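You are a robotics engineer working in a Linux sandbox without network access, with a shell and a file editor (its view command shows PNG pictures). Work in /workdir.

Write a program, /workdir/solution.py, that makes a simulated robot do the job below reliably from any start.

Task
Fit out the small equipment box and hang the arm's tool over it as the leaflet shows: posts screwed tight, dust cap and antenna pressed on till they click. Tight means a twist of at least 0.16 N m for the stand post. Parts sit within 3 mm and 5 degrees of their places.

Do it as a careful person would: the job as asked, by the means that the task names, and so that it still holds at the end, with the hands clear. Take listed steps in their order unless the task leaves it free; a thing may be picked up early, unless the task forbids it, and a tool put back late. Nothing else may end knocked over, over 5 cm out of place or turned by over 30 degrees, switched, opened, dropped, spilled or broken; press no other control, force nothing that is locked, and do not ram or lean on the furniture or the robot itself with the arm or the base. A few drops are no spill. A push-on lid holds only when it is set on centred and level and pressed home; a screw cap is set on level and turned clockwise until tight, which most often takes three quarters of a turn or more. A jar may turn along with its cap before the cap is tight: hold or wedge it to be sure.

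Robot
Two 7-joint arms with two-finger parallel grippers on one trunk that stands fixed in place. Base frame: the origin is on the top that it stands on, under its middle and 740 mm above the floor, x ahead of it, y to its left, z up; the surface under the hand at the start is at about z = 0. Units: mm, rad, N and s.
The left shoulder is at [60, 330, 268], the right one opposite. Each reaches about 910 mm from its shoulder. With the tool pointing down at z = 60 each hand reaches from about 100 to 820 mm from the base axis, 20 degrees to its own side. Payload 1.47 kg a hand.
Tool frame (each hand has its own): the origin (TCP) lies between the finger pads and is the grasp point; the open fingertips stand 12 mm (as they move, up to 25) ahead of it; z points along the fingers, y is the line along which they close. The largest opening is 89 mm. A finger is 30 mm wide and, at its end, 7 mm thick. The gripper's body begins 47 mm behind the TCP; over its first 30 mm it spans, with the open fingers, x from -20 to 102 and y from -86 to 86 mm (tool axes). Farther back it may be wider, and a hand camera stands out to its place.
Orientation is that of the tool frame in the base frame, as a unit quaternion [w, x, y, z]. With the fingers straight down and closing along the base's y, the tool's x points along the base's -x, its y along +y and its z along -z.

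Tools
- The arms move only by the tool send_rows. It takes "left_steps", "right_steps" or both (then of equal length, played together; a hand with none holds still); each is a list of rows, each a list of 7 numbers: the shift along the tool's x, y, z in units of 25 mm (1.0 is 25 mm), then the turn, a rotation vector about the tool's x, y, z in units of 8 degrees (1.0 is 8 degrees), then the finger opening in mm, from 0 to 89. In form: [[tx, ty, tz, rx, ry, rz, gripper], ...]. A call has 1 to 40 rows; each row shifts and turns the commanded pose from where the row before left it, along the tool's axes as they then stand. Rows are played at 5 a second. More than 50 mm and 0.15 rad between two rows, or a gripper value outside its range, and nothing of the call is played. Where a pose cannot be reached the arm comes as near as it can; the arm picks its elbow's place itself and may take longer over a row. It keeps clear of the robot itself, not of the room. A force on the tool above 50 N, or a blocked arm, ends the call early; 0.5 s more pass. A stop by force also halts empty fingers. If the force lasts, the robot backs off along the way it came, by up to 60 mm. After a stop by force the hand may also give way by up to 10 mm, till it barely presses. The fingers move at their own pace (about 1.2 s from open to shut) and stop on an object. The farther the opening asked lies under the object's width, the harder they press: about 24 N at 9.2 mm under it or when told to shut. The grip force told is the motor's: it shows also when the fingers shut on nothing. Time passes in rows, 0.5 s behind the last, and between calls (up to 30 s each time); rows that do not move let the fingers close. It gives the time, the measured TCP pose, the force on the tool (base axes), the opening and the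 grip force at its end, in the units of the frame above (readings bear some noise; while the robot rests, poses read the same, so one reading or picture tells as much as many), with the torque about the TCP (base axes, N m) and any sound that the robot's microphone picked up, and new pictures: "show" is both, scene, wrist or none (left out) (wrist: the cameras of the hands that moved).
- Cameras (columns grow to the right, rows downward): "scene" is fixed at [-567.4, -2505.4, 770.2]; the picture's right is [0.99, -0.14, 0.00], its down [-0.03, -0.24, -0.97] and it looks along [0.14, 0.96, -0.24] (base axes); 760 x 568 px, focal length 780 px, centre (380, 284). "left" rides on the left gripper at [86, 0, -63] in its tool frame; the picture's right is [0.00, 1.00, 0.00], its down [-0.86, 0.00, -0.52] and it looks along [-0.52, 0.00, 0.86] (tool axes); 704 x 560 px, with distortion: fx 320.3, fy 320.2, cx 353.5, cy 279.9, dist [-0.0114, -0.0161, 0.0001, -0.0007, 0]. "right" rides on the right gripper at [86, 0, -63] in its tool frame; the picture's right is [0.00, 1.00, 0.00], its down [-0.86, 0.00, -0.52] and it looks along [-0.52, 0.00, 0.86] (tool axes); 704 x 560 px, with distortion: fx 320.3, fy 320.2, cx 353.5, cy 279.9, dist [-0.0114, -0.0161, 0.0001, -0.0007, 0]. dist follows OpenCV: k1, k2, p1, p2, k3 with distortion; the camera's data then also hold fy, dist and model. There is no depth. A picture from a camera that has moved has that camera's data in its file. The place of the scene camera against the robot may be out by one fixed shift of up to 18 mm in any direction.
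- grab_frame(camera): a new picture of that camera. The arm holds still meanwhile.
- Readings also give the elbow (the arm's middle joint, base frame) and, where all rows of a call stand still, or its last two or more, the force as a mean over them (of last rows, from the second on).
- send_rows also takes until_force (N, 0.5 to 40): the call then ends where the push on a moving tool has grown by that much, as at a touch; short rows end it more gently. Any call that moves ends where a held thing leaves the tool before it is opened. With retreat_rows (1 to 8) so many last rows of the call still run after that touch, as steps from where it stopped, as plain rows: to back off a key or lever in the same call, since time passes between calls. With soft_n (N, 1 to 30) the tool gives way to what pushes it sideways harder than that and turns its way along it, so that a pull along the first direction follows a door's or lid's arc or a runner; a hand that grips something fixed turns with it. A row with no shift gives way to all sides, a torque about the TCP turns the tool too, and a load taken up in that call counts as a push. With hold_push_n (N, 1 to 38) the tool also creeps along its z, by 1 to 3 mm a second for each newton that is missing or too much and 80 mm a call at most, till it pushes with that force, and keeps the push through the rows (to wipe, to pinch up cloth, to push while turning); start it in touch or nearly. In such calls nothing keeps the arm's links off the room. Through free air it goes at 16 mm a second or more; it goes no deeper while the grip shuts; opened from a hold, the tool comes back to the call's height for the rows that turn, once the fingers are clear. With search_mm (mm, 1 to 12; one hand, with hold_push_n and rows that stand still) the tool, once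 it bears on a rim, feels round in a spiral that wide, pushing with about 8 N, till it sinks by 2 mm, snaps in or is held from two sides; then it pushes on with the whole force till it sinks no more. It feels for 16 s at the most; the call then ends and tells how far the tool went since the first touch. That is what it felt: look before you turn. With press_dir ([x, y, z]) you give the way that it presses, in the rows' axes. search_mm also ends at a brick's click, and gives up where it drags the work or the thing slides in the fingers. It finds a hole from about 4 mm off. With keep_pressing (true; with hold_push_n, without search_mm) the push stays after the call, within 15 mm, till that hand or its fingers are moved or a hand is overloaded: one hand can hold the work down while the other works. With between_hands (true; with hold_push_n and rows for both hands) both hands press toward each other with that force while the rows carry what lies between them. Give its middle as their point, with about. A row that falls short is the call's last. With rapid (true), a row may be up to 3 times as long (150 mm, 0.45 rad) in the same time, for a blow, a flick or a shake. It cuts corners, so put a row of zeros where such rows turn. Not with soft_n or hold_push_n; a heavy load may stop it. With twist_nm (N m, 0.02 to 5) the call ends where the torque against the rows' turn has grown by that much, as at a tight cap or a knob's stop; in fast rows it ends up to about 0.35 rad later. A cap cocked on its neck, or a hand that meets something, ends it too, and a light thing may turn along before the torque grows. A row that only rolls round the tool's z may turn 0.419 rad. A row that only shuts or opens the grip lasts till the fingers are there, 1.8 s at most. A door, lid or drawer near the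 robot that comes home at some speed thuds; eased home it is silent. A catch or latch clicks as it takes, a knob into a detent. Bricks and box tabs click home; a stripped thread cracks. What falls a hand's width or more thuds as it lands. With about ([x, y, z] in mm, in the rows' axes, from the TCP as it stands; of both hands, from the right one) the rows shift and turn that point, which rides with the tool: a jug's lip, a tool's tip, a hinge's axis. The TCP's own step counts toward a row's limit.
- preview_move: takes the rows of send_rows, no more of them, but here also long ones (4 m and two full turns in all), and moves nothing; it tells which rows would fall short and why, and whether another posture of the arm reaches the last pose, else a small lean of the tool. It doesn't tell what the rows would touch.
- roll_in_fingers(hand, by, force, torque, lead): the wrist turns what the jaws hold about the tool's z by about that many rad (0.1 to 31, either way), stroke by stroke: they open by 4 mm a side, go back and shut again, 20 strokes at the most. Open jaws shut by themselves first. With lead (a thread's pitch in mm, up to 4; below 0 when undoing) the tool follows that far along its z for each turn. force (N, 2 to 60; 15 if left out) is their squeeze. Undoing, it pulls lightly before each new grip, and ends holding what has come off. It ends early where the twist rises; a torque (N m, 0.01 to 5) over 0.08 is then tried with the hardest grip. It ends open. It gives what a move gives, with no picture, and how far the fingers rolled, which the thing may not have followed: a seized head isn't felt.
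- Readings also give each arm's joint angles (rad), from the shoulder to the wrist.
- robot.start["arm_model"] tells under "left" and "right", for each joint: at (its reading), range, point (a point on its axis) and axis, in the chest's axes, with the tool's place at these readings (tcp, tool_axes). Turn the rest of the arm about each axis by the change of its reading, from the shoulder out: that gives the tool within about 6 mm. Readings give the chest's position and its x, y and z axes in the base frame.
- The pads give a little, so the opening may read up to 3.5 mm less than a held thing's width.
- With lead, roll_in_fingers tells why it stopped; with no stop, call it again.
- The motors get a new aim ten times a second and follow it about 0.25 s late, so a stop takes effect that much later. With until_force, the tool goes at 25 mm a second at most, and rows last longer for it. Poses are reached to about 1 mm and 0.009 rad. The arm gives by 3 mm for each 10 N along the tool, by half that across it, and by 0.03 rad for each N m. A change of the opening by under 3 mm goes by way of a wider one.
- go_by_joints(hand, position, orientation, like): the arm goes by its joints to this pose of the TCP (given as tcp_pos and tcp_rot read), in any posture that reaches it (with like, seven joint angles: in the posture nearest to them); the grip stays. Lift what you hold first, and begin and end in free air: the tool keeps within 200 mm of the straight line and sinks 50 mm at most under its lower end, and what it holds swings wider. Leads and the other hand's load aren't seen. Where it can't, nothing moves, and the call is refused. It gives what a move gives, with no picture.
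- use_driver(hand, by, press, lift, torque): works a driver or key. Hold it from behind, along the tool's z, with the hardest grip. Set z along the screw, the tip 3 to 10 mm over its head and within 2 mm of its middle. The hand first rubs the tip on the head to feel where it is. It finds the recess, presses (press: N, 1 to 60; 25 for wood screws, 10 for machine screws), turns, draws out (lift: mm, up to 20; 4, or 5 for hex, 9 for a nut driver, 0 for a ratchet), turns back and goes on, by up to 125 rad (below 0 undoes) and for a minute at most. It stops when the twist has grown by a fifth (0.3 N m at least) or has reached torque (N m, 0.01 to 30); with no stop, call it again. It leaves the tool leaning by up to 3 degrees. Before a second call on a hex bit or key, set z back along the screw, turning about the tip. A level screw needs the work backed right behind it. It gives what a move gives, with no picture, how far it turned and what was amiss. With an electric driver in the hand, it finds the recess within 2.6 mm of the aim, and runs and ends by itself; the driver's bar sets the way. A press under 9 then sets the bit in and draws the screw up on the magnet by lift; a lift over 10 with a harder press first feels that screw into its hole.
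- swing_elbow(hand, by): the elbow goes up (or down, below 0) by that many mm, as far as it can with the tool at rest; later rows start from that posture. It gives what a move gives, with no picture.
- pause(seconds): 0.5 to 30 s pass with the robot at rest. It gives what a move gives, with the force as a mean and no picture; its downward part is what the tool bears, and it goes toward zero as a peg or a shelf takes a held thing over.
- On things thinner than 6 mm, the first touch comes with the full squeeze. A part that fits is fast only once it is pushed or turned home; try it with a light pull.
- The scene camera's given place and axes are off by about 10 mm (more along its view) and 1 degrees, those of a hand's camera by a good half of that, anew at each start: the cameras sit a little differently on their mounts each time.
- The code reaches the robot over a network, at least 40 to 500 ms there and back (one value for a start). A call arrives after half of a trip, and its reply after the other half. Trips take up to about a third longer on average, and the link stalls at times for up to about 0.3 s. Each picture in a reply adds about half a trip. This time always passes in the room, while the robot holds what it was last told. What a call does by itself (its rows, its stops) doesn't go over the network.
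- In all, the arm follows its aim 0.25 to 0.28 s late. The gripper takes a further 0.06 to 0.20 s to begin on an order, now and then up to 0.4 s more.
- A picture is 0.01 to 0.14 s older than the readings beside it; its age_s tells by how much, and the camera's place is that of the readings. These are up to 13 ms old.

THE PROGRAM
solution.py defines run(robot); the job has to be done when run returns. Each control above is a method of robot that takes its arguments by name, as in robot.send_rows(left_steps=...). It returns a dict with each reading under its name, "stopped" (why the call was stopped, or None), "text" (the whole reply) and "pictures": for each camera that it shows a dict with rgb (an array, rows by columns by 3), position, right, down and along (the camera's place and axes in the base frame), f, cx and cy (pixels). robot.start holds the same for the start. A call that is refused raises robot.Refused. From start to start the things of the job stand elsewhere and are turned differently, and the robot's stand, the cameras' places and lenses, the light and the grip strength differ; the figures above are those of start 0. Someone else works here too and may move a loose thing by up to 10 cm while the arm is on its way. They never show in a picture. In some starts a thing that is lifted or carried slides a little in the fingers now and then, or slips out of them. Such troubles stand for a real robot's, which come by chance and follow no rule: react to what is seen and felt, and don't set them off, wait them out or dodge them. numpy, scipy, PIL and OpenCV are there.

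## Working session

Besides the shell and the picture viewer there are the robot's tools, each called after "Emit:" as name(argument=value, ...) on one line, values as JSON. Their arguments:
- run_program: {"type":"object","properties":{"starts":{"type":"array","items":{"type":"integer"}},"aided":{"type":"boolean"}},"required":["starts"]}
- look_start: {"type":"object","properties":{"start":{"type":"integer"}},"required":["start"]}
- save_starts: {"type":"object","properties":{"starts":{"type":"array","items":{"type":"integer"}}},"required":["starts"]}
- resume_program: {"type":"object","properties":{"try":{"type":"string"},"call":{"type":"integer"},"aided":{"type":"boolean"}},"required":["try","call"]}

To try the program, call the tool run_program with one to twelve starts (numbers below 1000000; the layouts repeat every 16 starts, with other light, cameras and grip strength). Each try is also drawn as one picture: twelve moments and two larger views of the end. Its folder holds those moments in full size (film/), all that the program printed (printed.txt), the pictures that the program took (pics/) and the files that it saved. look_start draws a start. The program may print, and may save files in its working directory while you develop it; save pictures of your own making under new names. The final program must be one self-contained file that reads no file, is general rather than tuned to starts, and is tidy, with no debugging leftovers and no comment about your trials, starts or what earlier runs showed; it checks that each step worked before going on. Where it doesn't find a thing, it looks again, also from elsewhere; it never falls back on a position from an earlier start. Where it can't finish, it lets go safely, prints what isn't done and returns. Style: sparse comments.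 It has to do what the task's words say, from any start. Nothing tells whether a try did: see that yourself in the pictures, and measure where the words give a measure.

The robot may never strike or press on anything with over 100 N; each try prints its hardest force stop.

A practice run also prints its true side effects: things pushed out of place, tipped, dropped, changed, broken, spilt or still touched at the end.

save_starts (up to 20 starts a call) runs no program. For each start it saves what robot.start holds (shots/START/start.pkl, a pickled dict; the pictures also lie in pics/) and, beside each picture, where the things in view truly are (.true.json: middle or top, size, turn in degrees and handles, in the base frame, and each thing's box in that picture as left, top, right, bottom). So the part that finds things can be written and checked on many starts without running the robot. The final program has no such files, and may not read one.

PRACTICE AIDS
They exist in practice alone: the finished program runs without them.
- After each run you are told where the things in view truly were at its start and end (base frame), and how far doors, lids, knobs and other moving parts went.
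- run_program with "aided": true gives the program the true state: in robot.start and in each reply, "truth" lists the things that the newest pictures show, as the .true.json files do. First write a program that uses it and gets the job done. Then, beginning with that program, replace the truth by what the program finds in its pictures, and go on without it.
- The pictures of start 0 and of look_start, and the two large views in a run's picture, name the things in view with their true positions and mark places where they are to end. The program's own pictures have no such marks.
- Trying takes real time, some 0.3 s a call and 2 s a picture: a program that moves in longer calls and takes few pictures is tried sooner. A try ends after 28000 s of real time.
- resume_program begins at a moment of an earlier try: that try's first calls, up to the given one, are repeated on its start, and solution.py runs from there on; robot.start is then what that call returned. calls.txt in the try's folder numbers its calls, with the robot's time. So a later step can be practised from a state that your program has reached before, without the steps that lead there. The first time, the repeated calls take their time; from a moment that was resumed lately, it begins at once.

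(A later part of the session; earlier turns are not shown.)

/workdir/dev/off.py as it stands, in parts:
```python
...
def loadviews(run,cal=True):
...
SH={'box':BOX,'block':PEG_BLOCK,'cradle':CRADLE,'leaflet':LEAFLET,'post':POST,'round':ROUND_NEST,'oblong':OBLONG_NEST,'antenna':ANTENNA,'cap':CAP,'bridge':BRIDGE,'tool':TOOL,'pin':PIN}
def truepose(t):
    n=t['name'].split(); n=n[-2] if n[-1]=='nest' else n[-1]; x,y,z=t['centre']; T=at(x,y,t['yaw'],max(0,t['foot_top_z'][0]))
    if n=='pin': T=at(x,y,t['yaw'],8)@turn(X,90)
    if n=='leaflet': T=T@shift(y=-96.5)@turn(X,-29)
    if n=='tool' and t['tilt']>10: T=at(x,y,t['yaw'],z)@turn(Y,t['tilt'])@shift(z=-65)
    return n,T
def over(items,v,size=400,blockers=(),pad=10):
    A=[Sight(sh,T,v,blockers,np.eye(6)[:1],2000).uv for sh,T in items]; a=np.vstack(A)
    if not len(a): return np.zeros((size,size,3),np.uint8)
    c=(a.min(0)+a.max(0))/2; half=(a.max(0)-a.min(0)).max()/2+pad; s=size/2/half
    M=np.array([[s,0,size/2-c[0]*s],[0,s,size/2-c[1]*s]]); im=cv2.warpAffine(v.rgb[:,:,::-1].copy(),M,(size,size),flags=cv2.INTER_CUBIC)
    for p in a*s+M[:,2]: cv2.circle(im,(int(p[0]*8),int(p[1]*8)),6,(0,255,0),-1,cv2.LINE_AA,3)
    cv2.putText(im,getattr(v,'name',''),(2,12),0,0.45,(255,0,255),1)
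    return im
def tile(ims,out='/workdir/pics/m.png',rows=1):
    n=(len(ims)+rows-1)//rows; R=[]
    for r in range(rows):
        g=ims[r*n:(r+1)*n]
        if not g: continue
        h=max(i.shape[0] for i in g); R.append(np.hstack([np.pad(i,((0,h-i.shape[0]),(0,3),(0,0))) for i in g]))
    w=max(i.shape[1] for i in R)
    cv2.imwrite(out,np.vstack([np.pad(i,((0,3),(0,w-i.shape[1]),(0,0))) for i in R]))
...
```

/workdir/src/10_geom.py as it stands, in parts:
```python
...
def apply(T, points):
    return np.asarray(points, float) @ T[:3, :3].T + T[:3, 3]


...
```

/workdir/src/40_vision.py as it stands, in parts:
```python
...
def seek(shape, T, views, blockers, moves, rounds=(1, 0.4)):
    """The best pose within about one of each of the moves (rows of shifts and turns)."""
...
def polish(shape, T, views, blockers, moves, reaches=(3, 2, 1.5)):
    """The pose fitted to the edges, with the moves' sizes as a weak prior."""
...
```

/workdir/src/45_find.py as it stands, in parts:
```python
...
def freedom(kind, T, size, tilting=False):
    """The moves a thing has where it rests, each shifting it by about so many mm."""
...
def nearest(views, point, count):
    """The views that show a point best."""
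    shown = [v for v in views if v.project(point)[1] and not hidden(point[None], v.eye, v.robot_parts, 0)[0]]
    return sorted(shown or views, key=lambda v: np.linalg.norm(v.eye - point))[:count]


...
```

```bash
cd /workdir && for f in dev/off.py dev/tfind.py dev/kin0.py dev/exp.py dev/svy.py dev/dims.py dev/mont.py dev/meas.py dev/lay.py; do echo "=== $f"; cat $f; done; echo === solution; cat solution.py; ls runs
```

```text
=== dev/off.py
import pickle,glob,sys,time,os,json
TABLE_W=1
for _f in sorted(glob.glob('/workdir/src/[1-5]*.py')): exec(compile(open(_f).read(),_f,'exec'))
np.set_printoptions(suppress=True,precision=2,linewidth=200)
def at(x,y,yaw=0,z=0): return shift(x,y,z)@turn(Z,yaw)
def loadviews(run,cal=True):
    cams={'L':Camera(),'R':Camera()}; V={}; truth=[]
    for f in sorted(glob.glob(run+'/[LR]??.pkl')):
        d=pickle.load(open(f,'rb')); n=f.split('/')[-1][:-4]; d['rgb']=cv2.imread(f[:-4]+'.png')[:,:,::-1]
        h='left' if n[0]=='L' else 'right'
        v=View(d,cams[n[0]],[]); v.name=n; v.read=d['read']; v.hand=h
        v.robot_parts=[(gripper(round(min(89,d['read'][h+'_grip_width']))),v.told@inverse(MOUNT))]+POLE
        V[n]=v
        for t in d.get('truth') or []:
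            if not any(t['name']==o['name'] and np.linalg.norm(np.subtract(t['centre'],o['centre']))<3 for o in truth): truth.append(t)
    if cal and os.path.exists(run+'/fix.npy'):
        cams['L'].fix,cams['R'].fix=np.load(run+'/fix.npy')
    return V,truth
SH={'box':BOX,'block':PEG_BLOCK,'cradle':CRADLE,'leaflet':LEAFLET,'post':POST,'round':ROUND_NEST,'oblong':OBLONG_NEST,'antenna':ANTENNA,'cap':CAP,'bridge':BRIDGE,'tool':TOOL,'pin':PIN}
def truepose(t):
    n=t['name'].split(); n=n[-2] if n[-1]=='nest' else n[-1]; x,y,z=t['centre']; T=at(x,y,t['yaw'],max(0,t['foot_top_z'][0]))
    if n=='pin': T=at(x,y,t['yaw'],8)@turn(X,90)
    if n=='leaflet': T=T@shift(y=-96.5)@turn(X,-29)
    if n=='tool' and t['tilt']>10: T=at(x,y,t['yaw'],z)@turn(Y,t['tilt'])@shift(z=-65)
    return n,T
def over(items,v,size=400,blockers=(),pad=10):
    A=[Sight(sh,T,v,blockers,np.eye(6)[:1],2000).uv for sh,T in items]; a=np.vstack(A)
    if not len(a): return np.zeros((size,size,3),np.uint8)
    c=(a.min(0)+a.max(0))/2; half=(a.max(0)-a.min(0)).max()/2+pad; s=size/2/half
    M=np.array([[s,0,size/2-c[0]*s],[0,s,size/2-c[1]*s]]); im=cv2.warpAffine(v.rgb[:,:,::-1].copy(),M,(size,size),flags=cv2.INTER_CUBIC)
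    for p in a*s+M[:,2]: cv2.circle(im,(int(p[0]*8),int(p[1]*8)),6,(0,255,0),-1,cv2.LINE_AA,3)
    cv2.putText(im,getattr(v,'name',''),(2,12),0,0.45,(255,0,255),1)
    return im
def tile(ims,out='/workdir/pics/m.png',rows=1):
    n=(len(ims)+rows-1)//rows; R=[]
    for r in range(rows):
        g=ims[r*n:(r+1)*n]
        if not g: continue
        h=max(i.shape[0] for i in g); R.append(np.hstack([np.pad(i,((0,h-i.shape[0]),(0,3),(0,0))) for i in g]))
    w=max(i.shape[1] for i in R)
    cv2.imwrite(out,np.vstack([np.pad(i,((0,3),(0,w-i.shape[1]),(0,0))) for i in R]))
RUNS=sorted(glob.glob('/workdir/runs/01[01]_start*'))
=== dev/tfind.py
exec(open('/workdir/dev/off.py').read())
BASES=[(Shape(rod(63,0,12),rod(46,0,300)),shift(60,s*330)) for s in (1,-1)]
NM={'peg block':'block','round nest':'round','oblong nest':'oblong'}
for run in [RUNS[int(a)] for a in sys.argv[1:]]:
    V,truth=loadviews(run); things=[truepose(t) for t in truth]
    views=[v for n,v in V.items() if n[1]=='0']
    for c in 'LR':
        vs=[v for v in views if v.name[0]==c]
        if vs: balance(vs[0].camera,vs)
    t0=time.time(); votes=Votes(views); others=BASES+POLE; out=[]
    for name in ['box','leaflet','peg block','cradle','bridge','tool','round nest','oblong nest','cap','pin','pin','post','post','antenna']:
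        k=KINDS[name]; t=time.time(); s,T=find(k,votes,others)
        if T is None: out.append(f'{name} NONE'); continue
        others=others+[(k.shape,T)]
        G=[P for n,P in things if n==NM.get(name,name)] or [T]; P=min(G,key=lambda P:np.linalg.norm(apply(P,k.shape.middle)-apply(T,k.shape.middle)))
        e=np.linalg.norm(apply(P,k.shape.middle)-apply(T,k.shape.middle))
        a=min(gap(P@turn(Z,y),T)[1] for y in range(0,360,k.symmetry)) if k.symmetry else math.degrees(math.acos(min(1,P[:3,2]@T[:3,2])))
        out.append(f"{'!!' if e>2 or a>4 else ''}{name[:4]} {s:.2f} {e:.1f}/{a:.0f}")
    print(run[-2:],' | '.join(out),round(time.time()-t0))
=== dev/kin0.py
def rotm(axis,ang):
    K=np.array([[0,-axis[2],axis[1]],[axis[2],0,-axis[0]],[-axis[1],axis[0],0]])
    return np.eye(3)+np.sin(ang)[:,None,None]*K+(1-np.cos(ang))[:,None,None]*(K@K)
class Kin:
    def __init__(s,start,h):
        m=start['arm_model'][h]; C=np.array(start['chest axes']).T; c=np.array(start['chest position'])
        s.at=np.array(m['at']); s.lo,s.hi=np.array(m['range']).T
        s.pt=np.array(m['point'])@C.T+c; s.ax=np.array(m['axis'])@C.T; s.ax/=np.linalg.norm(s.ax,axis=1)[:,None]
        s.tcp=C@np.array(m['tcp'])+c; s.R=C@np.array(m['tool_axes']).T
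        s.side=1 if h=='left' else -1
    def fk(s,q):
        q=np.atleast_2d(q); n=len(q); R=np.tile(np.eye(3),(n,1,1)); t=np.zeros((n,3)); P=[];A=[]
        for i in range(7):
            P.append(R@s.pt[i]+t); A.append(R@s.ax[i])
            R=R@rotm(s.ax[i],q[:,i]-s.at[i]); t=P[-1]-R@s.pt[i]
        return R@s.tcp+t,R@s.R,np.stack(P,1),np.stack(A,1)
    def ik(s,p,R,q0=None,q3=0.):
        d=p-s.pt[0]; az=math.atan2(d[1],d[0])*s.ax[0][2]
        q=np.array([az,0,q3,1.9,0,1.4,0]) if q0 is None else np.array(q0,float)
        if q0 is None:
            _,R0,_,A=s.fk(q); a=A[0,6]; x0=R0[0][:,0]; x1=R[:,0]
            q[6]=math.atan2(np.cross(x0,x1)@a,x0@x1-(x0@a)*(x1@a))
        for it in range(60):
            t,Rc,P,A=s.fk(q)
            e=np.r_[(p-t[0])/300,Rot.from_matrix(R@Rc[0].T).as_rotvec()]
            if np.abs(e).max()<1e-5: break
            J=np.vstack([np.cross(A[0],t[0]-P[0]).T/300,A[0].T]); J[:,2]=0
            dq=J.T@np.linalg.solve(J@J.T+1e-4*np.eye(6),e)
            q=q+dq*min(1,0.4/np.abs(dq).max())
        q[6]=(q[6]+np.pi)%(2*np.pi)-np.pi
        return q,np.abs(e).max()<1e-3 and (q>s.lo).all() and (q<s.hi).all()
def jgo(b,h,p,R):
    k=Kin(b.r.start,h); p=np.array(p,float); q,ok=k.ik(p,R)
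    if not ok: print('NO IK',p,q); return False
    try: b.last=b.r.go_by_joints(hand=h,position=p.tolist(),orientation=R2q(R),like=q.tolist())
    except b.r.Refused as e: print('REFUSED',p,q,e); return False
    b.cmd[h]=(p,R); a,Rm=b.pose(h)
    print('jgo',h,p.round(1),'err',(a-p).round(1),np.degrees(Rot.from_matrix(Rm@R.T).as_rotvec()),'dq',np.array(b.last[h+'_joint angles'])-q,'t',b.last['clock'],b.last['stopped']); b.extra()
    return True
=== dev/exp.py
def tip(w): return 12+math.sqrt(55**2-(35.5-(89-w)/2)**2)-42
def rep(b,h,tag):
    L=b.last; R=q2R(L[h+'_tcp_rot'])
    print(tag,'pos',L[h+'_tcp_pos'],'yaw',round(math.degrees(math.atan2(-R[1,0],-R[0,0])),1),'F',L[h+'_wrist_force'],'M',L[h+'_moment'],'w',L[h+'_grip_width'],L[h+'_grip_force'],'t',L['clock'],'stopped',L['stopped']); b.extra()
def raw(b,h,rows,tag,**k):
    b.last=b.r.send_rows(**{h+'_steps':rows},show='none',**k); rep(b,h,tag); b.cmd[h]=b.pose(h)
def fine(b,h,p,R=None):
    p=np.array(p,float)
    b.cmd[h]=b.pose(h); b.go(h,p,R,step=20)
def boxp(x,y,z): return np.array([360+y,-90-x,z],float)
def truth(b,h,names):
    r=b.r.grab_frame(camera=h)
    for t in r['truth']:
        if any(n in t['name'] for n in names): print('   TRUTH',t['name'],t['centre'],t['yaw'],t['tilt'],t['foot_top_z'])
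def pick(b,h,p,yaw,w,safe=300):
    R=Rz(D(yaw))@DOWN
    jgo(b,h,[p[0],p[1],safe],R); b.grip(h,w); jgo(b,h,[p[0],p[1],p[2]+45],R); fine(b,h,p,R); b.grip(h,0); rep(b,h,'gripped')
    got=b.pose(h)[0]
    b.go(h,[p[0],p[1],p[2]+25],step=10); rep(b,h,'lift'); b.go(h,[p[0],p[1],safe]); rep(b,h,'up')
    return got
def down(b,h,d,f,tag):
    n=math.ceil(d/3); raw(b,h,[[0,0,d/n/25,0,0,0,b.g[h]]]*n,tag,until_force=f)
=== dev/svy.py
def view_pose(cam,yaw,tilt):
    R=Rz(D(yaw))@Ry(D(tilt))@DOWN
    return np.array(cam,float)-R@CAMP,R
SV=[((520,400,470),90,20),((540,330,480),170,5),((420,110,480),180,20),((330,130,450),140,-5),((230,110,470),230,20),((260,480,470),200,15),((330,300,470),290,0)]
=== dev/dims.py
exec(open('/workdir/dev/meas.py').read()); exec(open('/workdir/src/10_geom.py').read())
from scipy.optimize import minimize
def prep(v):
    lab=cv2.cvtColor(v['bgr'],cv2.COLOR_BGR2LAB).astype(np.float32)*np.float32([1,2.5,2.5]); v['lab']=cv2.GaussianBlur(lab,(0,0),0.7)
    v['mask']=np.zeros((560,704),bool); v['mask'][3:335,3:-3]=1; v['mask'][3:520,255:455]=1
def pts(shape,T,v):
    p,t=shape.edges(apply(inverse(T),v['P'])); a=proj(v,apply(T,p)); b=proj(v,apply(T,p+t*0.1)); n=unit(b-a)@np.array([[0,1],[-1,0]])
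    k=(a[:,0]>0)&(a[:,0]<703)&(a[:,1]>0)&(a[:,1]<559); k[k]=v['mask'][a[k,1].astype(int),a[k,0].astype(int)]
    return a[k],n[k]
def observe(shape,T,v,rad):
    a,n=pts(shape,T,v)
    if not len(a): return a,n
    s=np.arange(-rad-0.5,rad+0.6,0.25); uv=(a[:,None]+n[:,None]*s[:,None]).astype(np.float32)
    pr=cv2.remap(v['lab'],uv[...,0],uv[...,1],cv2.INTER_CUBIC); g=np.linalg.norm(pr[:,4:]-pr[:,:-4],axis=2); s=s[2:-2]
    j=(g*np.exp(-(s/rad)**2)).argmax(1); i=np.arange(len(j))
    for _ in range(6):
        j=np.clip(j,1,len(s)-2); j=j+np.where(g[i,j+1]>g[i,j],1,np.where(g[i,j-1]>g[i,j],-1,0))
    k=(j>0)&(j<len(s)-1); j=np.clip(j,1,len(s)-2); k&=g[i,j]>6
    off=s[j]+0.25*0.5*(g[i,j-1]-g[i,j+1])/np.minimum(g[i,j-1]-2*g[i,j]+g[i,j+1],-1e-6)
    return (a+n*off[:,None])[k],n[k]
def fitdims(make,x0,views,rads=(3,2,1.5,1.5)):
    names=list(x0); x=np.array([x0[k] for k in names],float); xs=x.copy()
    for v in views: prep(v)
    for rad in rads:
        sh,T=make(**dict(zip(names,x))); obs=[observe(sh,T,v,rad) for v in views]
        def res(x):
            sh,T=make(**dict(zip(names,x))); out=[]
            for v,(o,n) in zip(views,obs):
                if not len(o): continue
                a,m=pts(sh,T,v); d=np.linalg.norm(o[:,None]-a[None],axis=2)+8*(1-np.abs(n@m.T)); j=d.argmin(1)
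                out.append(np.clip(((o-a[j])*m[j]).sum(1)*np.sign((m[j]*n).sum(1)),-4,4))
            return np.concatenate(out+[(x-xs)*0.05])
        for it in range(2):
            r=res(x); J=np.stack([(res(x+0.02*e)-r)/0.02 for e in np.eye(len(x))],1); bad=np.abs(J).max(1)>12
            w=1/(1+(r/0.4)**2)*~bad; x=x-np.linalg.solve(J.T@(J*w[:,None]),J.T@(w*r))
    print({k:round(float(a),2) for k,a in zip(names,x)},'med',np.median(abs(res(x))).round(2))
    return make(**dict(zip(names,x)))
def overlay(sh,T,v,size=400):
    if 'lab' not in v: prep(v)
    a,n=pts(sh,T,v); c=(a.min(0)+a.max(0))/2; half=(a.max(0)-a.min(0)).max()/2+8; s=size/2/half
    M=np.array([[s,0,size/2-c[0]*s],[0,s,size/2-c[1]*s]]); im=cv2.warpAffine(v['bgr'],M,(size,size),flags=cv2.INTER_CUBIC)
    for p in a*s+M[:,2]: cv2.circle(im,(int(p[0]*8),int(p[1]*8)),6,(0,255,0),-1,cv2.LINE_AA,3)
    return im
def at(x,y,yaw=0,z=0): return shift(x,y,z)@turn(Z,yaw)
=== dev/mont.py
import sys
from PIL import Image, ImageDraw
def mont(files,out,cols=3,crop=None,scale=1.0):
    ims=[]
    for f in files:
        im=Image.open(f).convert('RGB')
        if crop: im=im.crop(crop)
        if scale!=1: im=im.resize((int(im.width*scale),int(im.height*scale)),Image.LANCZOS)
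        ImageDraw.Draw(im).text((3,3),f.split('/')[-1],fill=(255,0,255)); ims.append(im)
    w,h=max(i.width for i in ims),max(i.height for i in ims); rows=(len(ims)+cols-1)//cols
    W=Image.new('RGB',(w*cols,h*rows))
    for i,im in enumerate(ims): W.paste(im,(w*(i%cols),h*(i//cols)))
    W.save(out)
if __name__=='__main__':
    crop=None if sys.argv[3]=='-' else tuple(map(int,sys.argv[3].split(',')))
    mont(sys.argv[5:],sys.argv[1],int(sys.argv[2]),crop,float(sys.argv[4]))
=== dev/meas.py
exec(open('/workdir/dev/base1.py').read())
import glob,sys
from PIL import Image, ImageDraw
def load(f,cal):
    d=pickle.load(open(f,'rb')); d['bgr']=cv2.imread(f[:-4]+'.png'); d['name']=f.split('/')[-1][:-4]
    R=np.stack([d['right'],d['down'],d['along']],1); U,_,V=np.linalg.svd(R); R=U@V
    x=cal[int(d['name'][0]=='R')]
    d['P']=d['position']+R@x[:3]; d['R']=R@Rot.from_rotvec(x[3:6]/300).as_matrix()
    d['K']=np.array([[d['f'],0,d['cx']],[0,d['fy'],d['cy']],[0,0,1]])
    return d
def loadrun(run,cal=None):
    if cal is None: cal=np.load(run+'/cal.npy')
    return {f.split('/')[-1][:-4]:load(f,cal) for f in sorted(glob.glob(run+'/[LR]*.pkl'))}
def proj(v,X):
    c=(X-v['P'])@v['R']; x=c[...,0]/c[...,2]; y=c[...,1]/c[...,2]; r=x*x+y*y; k1,k2,p1,p2,_=v['dist']
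    f=1+k1*r+k2*r*r
    return np.stack([(x*f+2*p1*x*y+p2*(r+2*x*x))*v['f']+v['cx'],(y*f+p1*(r+2*y*y)+2*p2*x*y)*v['fy']+v['cy']],-1)
def ortho(v,o,ex,ey,xr,yr,s=4,grid=10):
    xs=np.arange(xr[0],xr[1],1/s); ys=np.arange(yr[1],yr[0],-1/s)
    X=np.array(o,float)+xs[None,:,None]*np.array(ex,float)+ys[:,None,None]*np.array(ey,float)
    uv=proj(v,X).astype(np.float32)
    im=cv2.remap(v['bgr'],uv[...,0],uv[...,1],cv2.INTER_CUBIC)
    ov=im.copy()
    for g in range(int(math.ceil(xr[0]/grid))*grid,int(xr[1]),grid):
        u=int(round((g-xr[0])*s)); cv2.line(ov,(u,0),(u,len(ys)),(255,255,0),1)
    for g in range(int(math.ceil(yr[0]/grid))*grid,int(yr[1]),grid):
        u=int(round((yr[1]-g)*s)); cv2.line(ov,(0,u),(len(xs),u),(255,255,0),1)
    im=cv2.addWeighted(im,0.7,ov,0.3,0)
    st=grid*(2 if grid*s<45 else 1)
    for g in range(int(math.ceil(xr[0]/st))*st,int(xr[1]),st): cv2.putText(im,str(g),(int((g-xr[0])*s)-8,12),0,0.38,(255,0,255),1)
    for g in range(int(math.ceil(yr[0]/st))*st,int(yr[1]),st): cv2.putText(im,str(g),(0,int((yr[1]-g)*s)+4),0,0.38,(255,0,255),1)
    return im
def side(v,c,xr,zr,s=5):
    d=np.array(c,float)-v['P']; d[2]=0; d/=np.linalg.norm(d)
    return ortho(v,[c[0],c[1],0],[d[1],-d[0],0],[0,0,1],xr,zr,s)
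def tile(ims,out,rows=1):
    n=(len(ims)+rows-1)//rows; R=[]
    for r in range(rows):
        g=ims[r*n:(r+1)*n]; h=max(i.shape[0] for i in g)
        R.append(np.hstack([np.pad(i,((0,h-i.shape[0]),(0,4),(0,0))) for i in g]))
    w=max(i.shape[1] for i in R)
    cv2.imwrite(out,np.vstack([np.pad(i,((0,4),(0,w-i.shape[1]),(0,0))) for i in R]))
def ray(v,uv):
    n=cv2.undistortPoints(np.array([[uv]],float),v['K'],np.array(v['dist']))[0,0]; d=v['R']@np.r_[n,1]; return d/np.linalg.norm(d)
def tri(*obs):
    A=np.zeros((3,3)); b=np.zeros(3)
    for v,uv in obs:
        d=ray(v,uv); M=np.eye(3)-np.outer(d,d); A+=M; b+=M@v['P']
    X=np.linalg.solve(A,b); return X,[round(float(np.linalg.norm(proj(v,X)-uv)),1) for v,uv in obs]
=== dev/lay.py
import json,glob,numpy as np,cv2,math
def things(s):
    out=[]
    for f in glob.glob(f'shots/{s}/pics/*.true.json'):
        for t in json.load(open(f))['things']:
            if not any(t['name']==o['name'] and np.linalg.norm(np.subtract(t['centre'],o['centre']))<2 for o in out): out.append(t)
    return out
if __name__=='__main__':
    ims=[]
    for s in range(16):
        T=things(s); im=np.full((400,560,3),255,np.uint8)
        def px(p): return (int(280-p[1]*0.45),int(340-p[0]*0.45))
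        for y in (330,-330): cv2.circle(im,px((60,y)),int(63*0.45),(0,0,0),1)
        cv2.circle(im,px((0,0)),int(45*0.45),(0,0,0),1)
        print(s,' | '.join(f"{t['name'].split()[-2][:3] if 'nest' in t['name'] else t['name'].split()[-1]} {t['centre'][0]:.0f},{t['centre'][1]:.0f},{t['yaw']:.0f}"+(f" T{t['tilt']}" if t['tilt'] not in (0,) and 'pin' not in t['name'] else '') for t in sorted(T,key=lambda t:t['name'])))
        for t in T:
            a=math.radians(t['yaw']); R=np.array([[math.cos(a),-math.sin(a)],[math.sin(a),math.cos(a)]]); h=np.array(t['size'][:2])/2
            if 'pin' in t['name']: h=np.array([8,20.5])
            P=[px(np.array(t['centre'][:2])+R@(h*k)) for k in ((1,1),(1,-1),(-1,-1),(-1,1))]
            c={'pin':(0,0,255),'cap':(0,200,200),'bridge':(255,0,0),'nest':(0,128,255),'tool':(255,0,255),'cradle':(0,160,0)}.get(t['name'].split()[-1],(90,90,90))
            cv2.polylines(im,[np.array(P)],True,c,1,cv2.LINE_AA)
        cv2.putText(im,str(s),(5,20),0,0.7,(0,0,0),2); cv2.rectangle(im,(0,0),(559,399),(0,0,0)); ims.append(im)
    cv2.imwrite('pics/lay.png',np.vstack([np.hstack(ims[i:i+4]) for i in range(0,16,4)]))
=== solution
import numpy as np, cv2, math, pickle
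from scipy.spatial.transform import Rotation as Rot

def q2R(q): return Rot.from_quat([q[1],q[2],q[3],q[0]]).as_matrix()
def R2q(R):
    x,y,z,w=Rot.from_matrix(R).as_quat(); return [float(w),float(x),float(y),float(z)]
def Rz(a): return Rot.from_rotvec([0,0,a]).as_matrix()
def Ry(a): return Rot.from_rotvec([0,a,0]).as_matrix()
def Rx(a): return Rot.from_rotvec([a,0,0]).as_matrix()
DOWN=np.diag([-1.,1,-1])
CAMP=np.array([86.,0,-63])
CAMR=np.array([[0,1,0],[-0.8557,0,-0.5175],[-0.5175,0,0.8557]]).T
D=math.radians
np.set_printoptions(suppress=True,precision=2,linewidth=200)
class B:
    def __init__(s,robot):
        s.r=robot; s.last=robot.start; s.g={'left':89,'right':89}; s.n=0; s.shots=[]
        s.cmd={h:s.pose(h) for h in ('left','right')}
    def pose(s,h): return np.array(s.last[h+'_tcp_pos'],float), q2R(s.last[h+'_tcp_rot'])
    def rows(s,h,p1,R1,step=45,ang=0.14):
        p0,R0=s.cmd[h]
        rv=Rot.from_matrix(R0.T@R1).as_rotvec()
        n=max(1,math.ceil(np.linalg.norm(p1-p0)/step),math.ceil(np.linalg.norm(rv)/ang))
        out=[];R=R0
        for i in range(n):
            t=R.T@(p1-p0)/n/25
            out.append([*map(float,t),*map(float,rv/n/D(8)),s.g[h]])
            R=R@Rot.from_rotvec(rv/n).as_matrix()
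        return out
    def send(s,h,rows,**k):
        for i in range(0,len(rows),40):
            s.last=s.r.send_rows(**{h+'_steps':rows[i:i+40]},show='none',**k)
            if s.last['stopped']: print('STOPPED',s.last['stopped']); break
        return s.last
    def still(s,h,n=2): return [[0,0,0,0,0,0,s.g[h]]]*n
    def go(s,h,p,R=None,step=45,still=2,**k):
        p=np.array(p,float)
        if R is None: R=s.cmd[h][1]
        s.send(h,s.rows(h,p,R,step)+s.still(h,still),**k)
        a,b=s.pose(h)
        s.cmd[h]=(p,R) if not s.last['stopped'] else (a,b)
        print('go',h,p.round(1),'err',(a-p).round(1),np.degrees(Rot.from_matrix(b@R.T).as_rotvec()),'q',s.last[h+'_joint angles'],'F',s.last[h+'_wrist_force'],'t',s.last['clock'])
        pass
    def extra(s):
        for l in s.last['text'].split('\n'):
            if not l.startswith(('left_','right_','clock','chest','left joints','right joints')): print('      |',l)
    def grip(s,h,w):
        s.g[h]=w; s.send(h,[[0,0,0,0,0,0,w]]); print('grip',w,s.last[h+'_grip_width'],s.last[h+'_grip_force']); s.extra()
    def shot(s,h,name):
        r=s.r.grab_frame(camera=h); pic=r['pictures'][h]
        cv2.imwrite(name+'.png',pic['rgb'][:,:,::-1])
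        d={k:v for k,v in pic.items() if k!='rgb'}
        d['read']={k:v for k,v in s.last.items() if k not in('pictures',)}
        d['truth']=r.get('truth')
        pickle.dump(d,open(name+'.pkl','wb'))
        return pic
def campose(c,target,down):
    a=np.array(target,float)-c; a/=np.linalg.norm(a)
    d=np.array(down,float); d-=a*(d@a); d/=np.linalg.norm(d)
    R=np.stack([np.cross(d,a),d,a],1)@CAMR.T
    return np.array(c,float)-R@CAMP,R
def aim(t,yaw,tilt,dist,lead=15):
    R=Rz(D(yaw))@Ry(D(tilt))@DOWN
    a=R@CAMR@np.array([0,-math.sin(D(lead)),math.cos(D(lead))])
    return np.array(t,float)-a*dist-R@CAMP,R
def rotm(axis,ang):
    K=np.array([[0,-axis[2],axis[1]],[axis[2],0,-axis[0]],[-axis[1],axis[0],0]])
    return np.eye(3)+np.sin(ang)[:,None,None]*K+(1-np.cos(ang))[:,None,None]*(K@K)
class Kin:
    def __init__(s,start,h):
        m=start['arm_model'][h]; C=np.array(start['chest axes']).T; c=np.array(start['chest position'])
        s.at=np.array(m['at']); s.lo,s.hi=np.array(m['range']).T
        s.pt=np.array(m['point'])@C.T+c; s.ax=np.array(m['axis'])@C.T; s.ax/=np.linalg.norm(s.ax,axis=1)[:,None]
        s.tcp=C@np.array(m['tcp'])+c; s.R=C@np.array(m['tool_axes']).T
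        s.side=1 if h=='left' else -1
    def fk(s,q):
        q=np.atleast_2d(q); n=len(q); R=np.tile(np.eye(3),(n,1,1)); t=np.zeros((n,3)); P=[];A=[]
        for i in range(7):
            P.append(R@s.pt[i]+t); A.append(R@s.ax[i])
            R=R@rotm(s.ax[i],q[:,i]-s.at[i]); t=P[-1]-R@s.pt[i]
        return R@s.tcp+t,R@s.R,np.stack(P,1),np.stack(A,1)
    def ik(s,p,R,q0=None,q3=0.):
        d=p-s.pt[0]; az=math.atan2(d[1],d[0])*s.ax[0][2]
        q=np.array([az,0,q3,1.9,0,1.4,0]) if q0 is None else np.array(q0,float)
        if q0 is None:
            _,R0,_,A=s.fk(q); a=A[0,6]; x0=R0[0][:,0]; x1=R[:,0]
            q[6]=math.atan2(np.cross(x0,x1)@a,x0@x1-(x0@a)*(x1@a))
        for it in range(60):
            t,Rc,P,A=s.fk(q)
            e=np.r_[(p-t[0])/300,Rot.from_matrix(R@Rc[0].T).as_rotvec()]
            if np.abs(e).max()<1e-5: break
            J=np.vstack([np.cross(A[0],t[0]-P[0]).T/300,A[0].T]); J[:,2]=0
            dq=J.T@np.linalg.solve(J@J.T+1e-4*np.eye(6),e)
            q=q+dq*min(1,0.4/np.abs(dq).max())
        q[6]=(q[6]+np.pi)%(2*np.pi)-np.pi
        return q,np.abs(e).max()<1e-3 and (q>s.lo).all() and (q<s.hi).all()
def jgo(b,h,p,R):
    k=Kin(b.r.start,h); p=np.array(p,float); q,ok=k.ik(p,R)
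    if not ok: print('NO IK',p,q); return False
    try: b.last=b.r.go_by_joints(hand=h,position=p.tolist(),orientation=R2q(R),like=q.tolist())
    except b.r.Refused as e: print('REFUSED',p,q,e); return False
    b.cmd[h]=(p,R); a,Rm=b.pose(h)
    print('jgo',h,p.round(1),'err',(a-p).round(1),np.degrees(Rot.from_matrix(Rm@R.T).as_rotvec()),'dq',np.array(b.last[h+'_joint angles'])-q,'t',b.last['clock'],b.last['stopped']); b.extra()
    return True
def view_pose(cam,yaw,tilt):
    R=Rz(D(yaw))@Ry(D(tilt))@DOWN
    return np.array(cam,float)-R@CAMP,R
SV=[((520,400,470),90,20),((540,330,480),170,5),((420,110,480),180,20),((330,130,450),140,-5),((230,110,470),230,20),((260,480,470),200,15),((330,300,470),290,0)]
def run(robot):
    b=B(robot)
    pickle.dump({k:v for k,v in robot.start.items() if k!='pictures'},open('start.pk','wb'))
    box=None
    for h,s in (('left',1),('right',-1)):
        p,R=b.pose(h); b.go(h,[p[0],p[1],410],still=0)
    for h,s in (('right',-1),('left',1)):
        jgo(b,h,[390,520*s,400],Rz(D(120*s))@DOWN)
    for h,s in (('left',1),('right',-1)):
        for i,(c,yaw,tilt) in enumerate(SV):
            if jgo(b,h,*view_pose((c[0],c[1]*s,c[2]),yaw*s,tilt)):
                b.shot(h,f'{h[0].upper()}{i:02d}')
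                for t in pickle.load(open(f'{h[0].upper()}{i:02d}.pkl','rb'))['truth']:
                    if 'equipment box' in t['name']: box=t
        x,y,_=box['centre']; a=D(box['yaw']+90); x-=30*math.cos(a); y-=30*math.sin(a)
        for i,yaw in enumerate((-90,90) if h=='left' else (90,-90)):
            R=Rz(D(yaw)+a)@DOWN
            jgo(b,h,[x,y,350],R)
            if jgo(b,h,[x,y,200],R): b.shot(h,f'{h[0].upper()}{i+10:02d}')
            jgo(b,h,[x,y,350],R)
        jgo(b,h,[390,520*s,400],Rz(D(120*s))@DOWN)
002_start0
003_start0
004_start0
005_start0
006_start0
007_start0
008_start0
009_start6
010_start16
010_start17
010_start18
010_start19
011_start20
011_start21
011_start22
011_start23
011_start24
011_start25
011_start26
011_start27
011_start28
011_start29
011_start30
011_start31
```

View /workdir/start0/pics/000_scene.png

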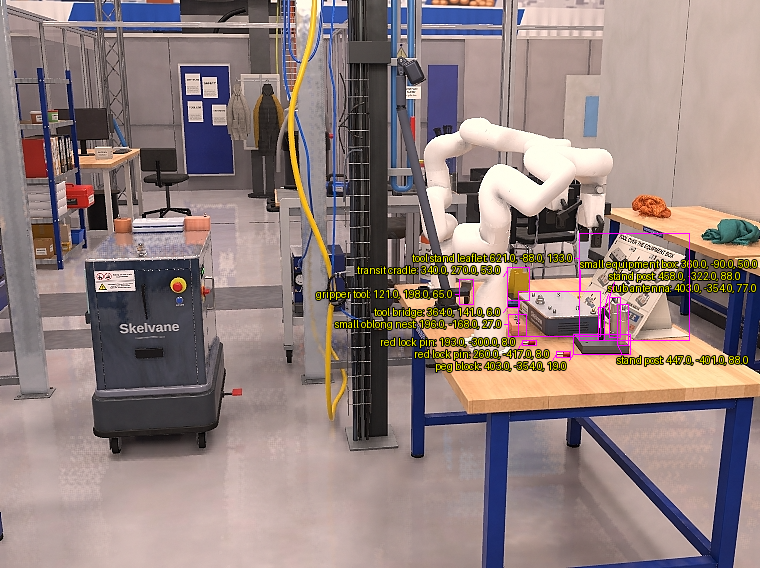

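```bash
cd /workdir && ls runs/005_start0 runs/007_start0 runs/008_start0 runs/009_start6 | tr '\n' ' '; python dev/mont.py pics/m.png 3 - 0.8 runs/010_start16/L0[1-4].png runs/010_start16/R0[23].png
```

```text
runs/005_start0: L00.pkl L00.png L01.pkl L01.png L02.pkl L02.png L03.pkl L03.png L04.pkl L04.png L05.pkl L05.png L06.pkl L06.png L07.pkl L07.png L08.pkl L08.png L09.pkl L09.png L10.pkl L10.png L11.pkl L11.png L12.pkl L12.png L13.pkl L13.png L14.pkl L14.png L15.pkl L15.png L16.pkl L16.png L17.pkl L17.png R00.pkl R00.png R01.pkl R01.png R02.pkl R02.png R03.pkl R03.png R04.pkl R04.png R06.pkl R06.png R07.pkl R07.png R08.pkl R08.png R09.pkl R09.png R10.pkl R10.png R11.pkl R11.png R12.pkl R12.png cal.npy calls.txt film.png fix.npy printed.txt solution.py  runs/007_start0: Rabove0.pkl Rabove0.png Rabove2.pkl Rabove2.png Rdone0.pkl Rdone0.png Rdone2.pkl Rdone2.png Rpost.pkl Rpost.png calls.txt film.png printed.txt solution.py  runs/008_start0: Lbridge_above.pkl Lbridge_above.png Lbridge_done.pkl Lbridge_done.png Lcap_above.pkl Lcap_above.png Lcap_done.pkl Lcap_done.png Lround_above.pkl Lround_above.png Lround_done.pkl Lround_done.png Rantenna_above.pkl Rantenna_above.png Rantenna_done.pkl Rantenna_done.png Rgripper_above.pkl Rgripper_above.png Rgripper_done.pkl Rgripper_done.png Roblong_above.pkl Roblong_above.png Roblong_done.pkl Roblong_done.png Rtoolheld.pkl Rtoolheld.png calls.txt film.png printed.txt solution.py  runs/009_start6: L00.pkl L00.png L01.pkl L01.png L02.pkl L02.png L03.pkl L03.png L04.pkl L04.png L05.pkl L05.png R00.pkl R00.png R01.pkl R01.png R02.pkl R02.png R03.pkl R03.png R04.pkl R04.png R05.pkl R05.png cal.npy calls.txt film.png printed.txt solution.py 
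```

View /workdir/pics/m.png

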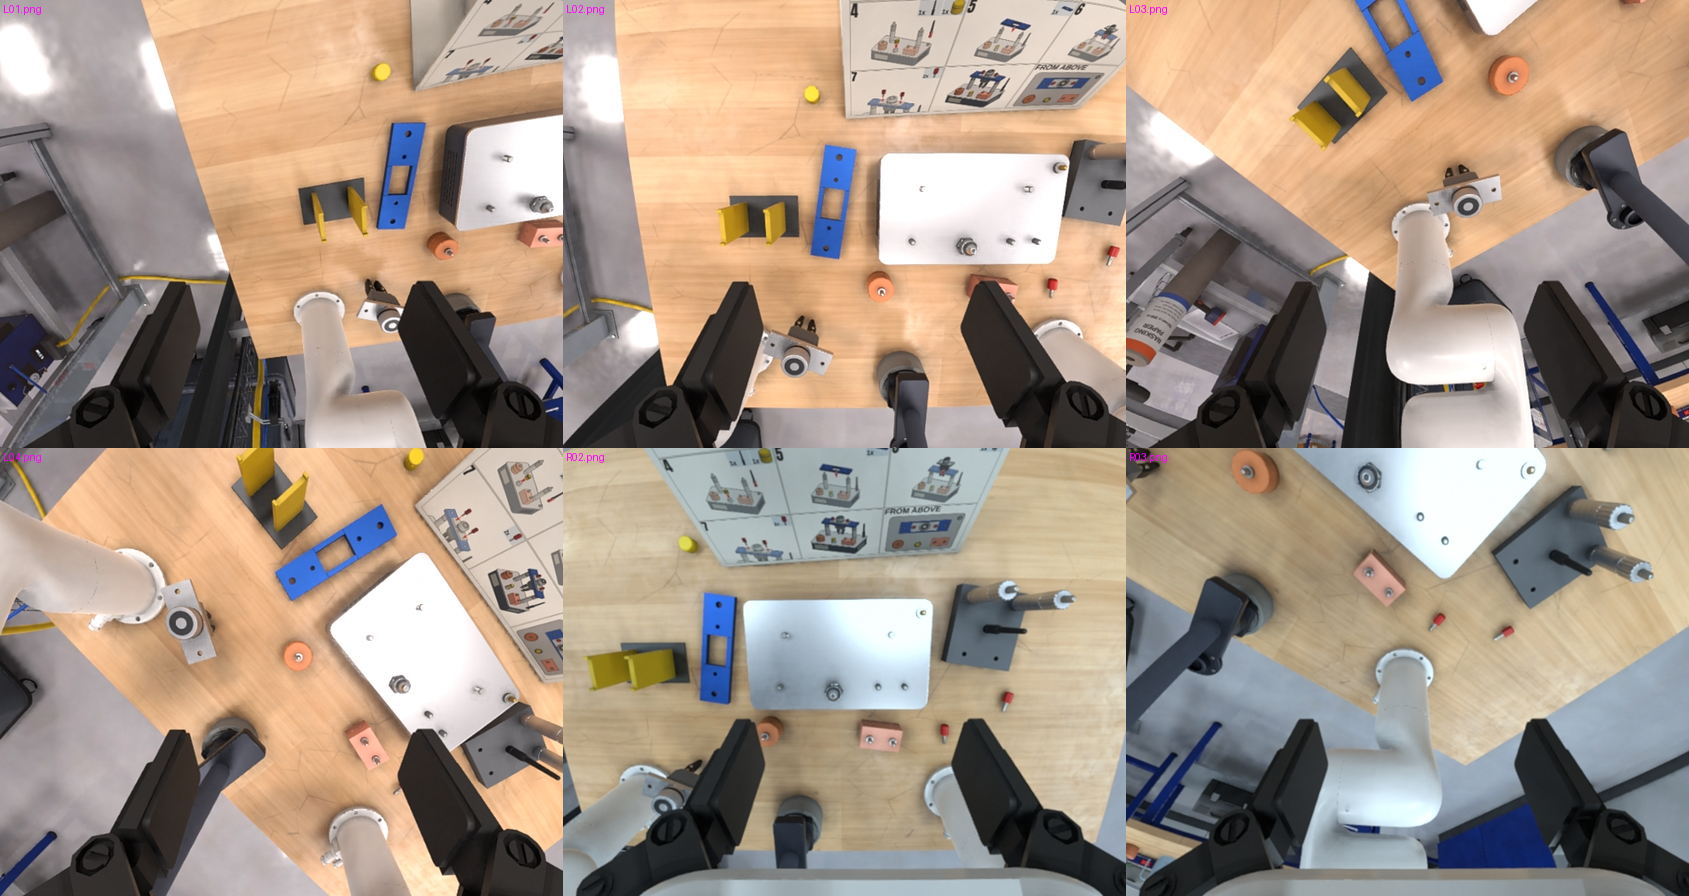

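```bash
cd /workdir && cat > /tmp/a.py <<'E'
exec(open('/workdir/dev/off.py').read())
V,truth=loadviews('/workdir/runs/005_start0')
for t in truth: print(t['name'],t['centre'],t['size'],t['yaw'],t['tilt'],t['foot_top_z'])
things=[truepose(t) for t in truth]
ims=[]
for want in ('pin','tool','antenna'):
    n,T=[t for t in things if t[0]==want][0]; sh=SH[n]
    vs=nearest(list(V.values()),apply(T,sh.middle),5)
    k=KINDS[n]
    T=seek(sh,T,vs,[],freedom(k,T,3)); T=polish(sh,T,vs,[],freedom(k,T,3))
    print(n,T[:3,3],[v.name for v in vs])
    ims+=[over([(sh,T)],v,340) for v in vs]
tile(ims,rows=3)
E
python /tmp/a.py
```

```text
small round nest [206.0, 51.0, 27.0] [50.0, 50.0, 54.0] -157.0 0 [0.0, 54.0]
small oblong nest [196.0, -168.0, 27.0] [77.0, 45.0, 54.0] -98.0 0 [0.0, 54.0]
red lock pin [260.0, -417.0, 8.0] [16.0, 16.0, 41.0] 78.0 90 [0.0, 16.0]
red lock pin [193.0, -300.0, 8.0] [16.0, 16.0, 41.0] 92.0 90 [0.0, 16.0]
tool bridge [364.0, 141.0, 6.0] [206.0, 56.0, 12.0] -9.0 0 [0.0, 12.0]
gripper tool [121.0, 198.0, 65.0] [112.0, 44.0, 130.0] 66.0 0 [0.0, 130.0]
yellow dust cap [552.0, 174.0, 10.0] [25.0, 25.0, 20.0] 166.0 0 [0.0, 21.0]
stub antenna [403.0, -354.0, 77.0] [16.0, 16.0, 102.0] -98.0 0 [26.0, 128.0]
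stand post [458.0, -322.0, 88.0] [27.0, 27.0, 123.0] -98.0 0 [26.0, 149.0]
stand post [447.0, -401.0, 88.0] [27.0, 27.0, 123.0] -98.0 0 [26.0, 149.0]
small equipment box [360.0, -90.0, 50.0] [303.0, 183.0, 100.0] -90.0 0 [0.0, 100.0]
tool stand leaflet [621.0, -88.0, 133.0] [420.0, 193.0, 265.0] -87.0 0 [0.0, 265.0]
peg block [403.0, -354.0, 19.0] [120.0, 140.0, 37.0] -98.0 0 [0.0, 37.0]
transit cradle [340.0, 270.0, 53.0] [128.0, 80.0, 106.0] -90.0 0 [0.0, 106.0]
tool stand leaflet [624.0, -90.0, 133.0] [420.0, 193.0, 265.0] -88.0 0 [0.0, 265.0]
tool stand leaflet [610.0, -118.0, 133.0] [420.0, 193.0, 265.0] -84.0 0 [0.0, 265.0]
pin [ 259.31 -417.48    8.  ] ['R06', 'R03', 'R02', 'R00', 'R08']
tool [120.72 197.85   0.  ] ['L16', 'L17', 'L13', 'L15', 'L14']
antenna [ 402.78 -354.6    26.  ] ['R03', 'R02', 'R00', 'R01', 'R04']
```

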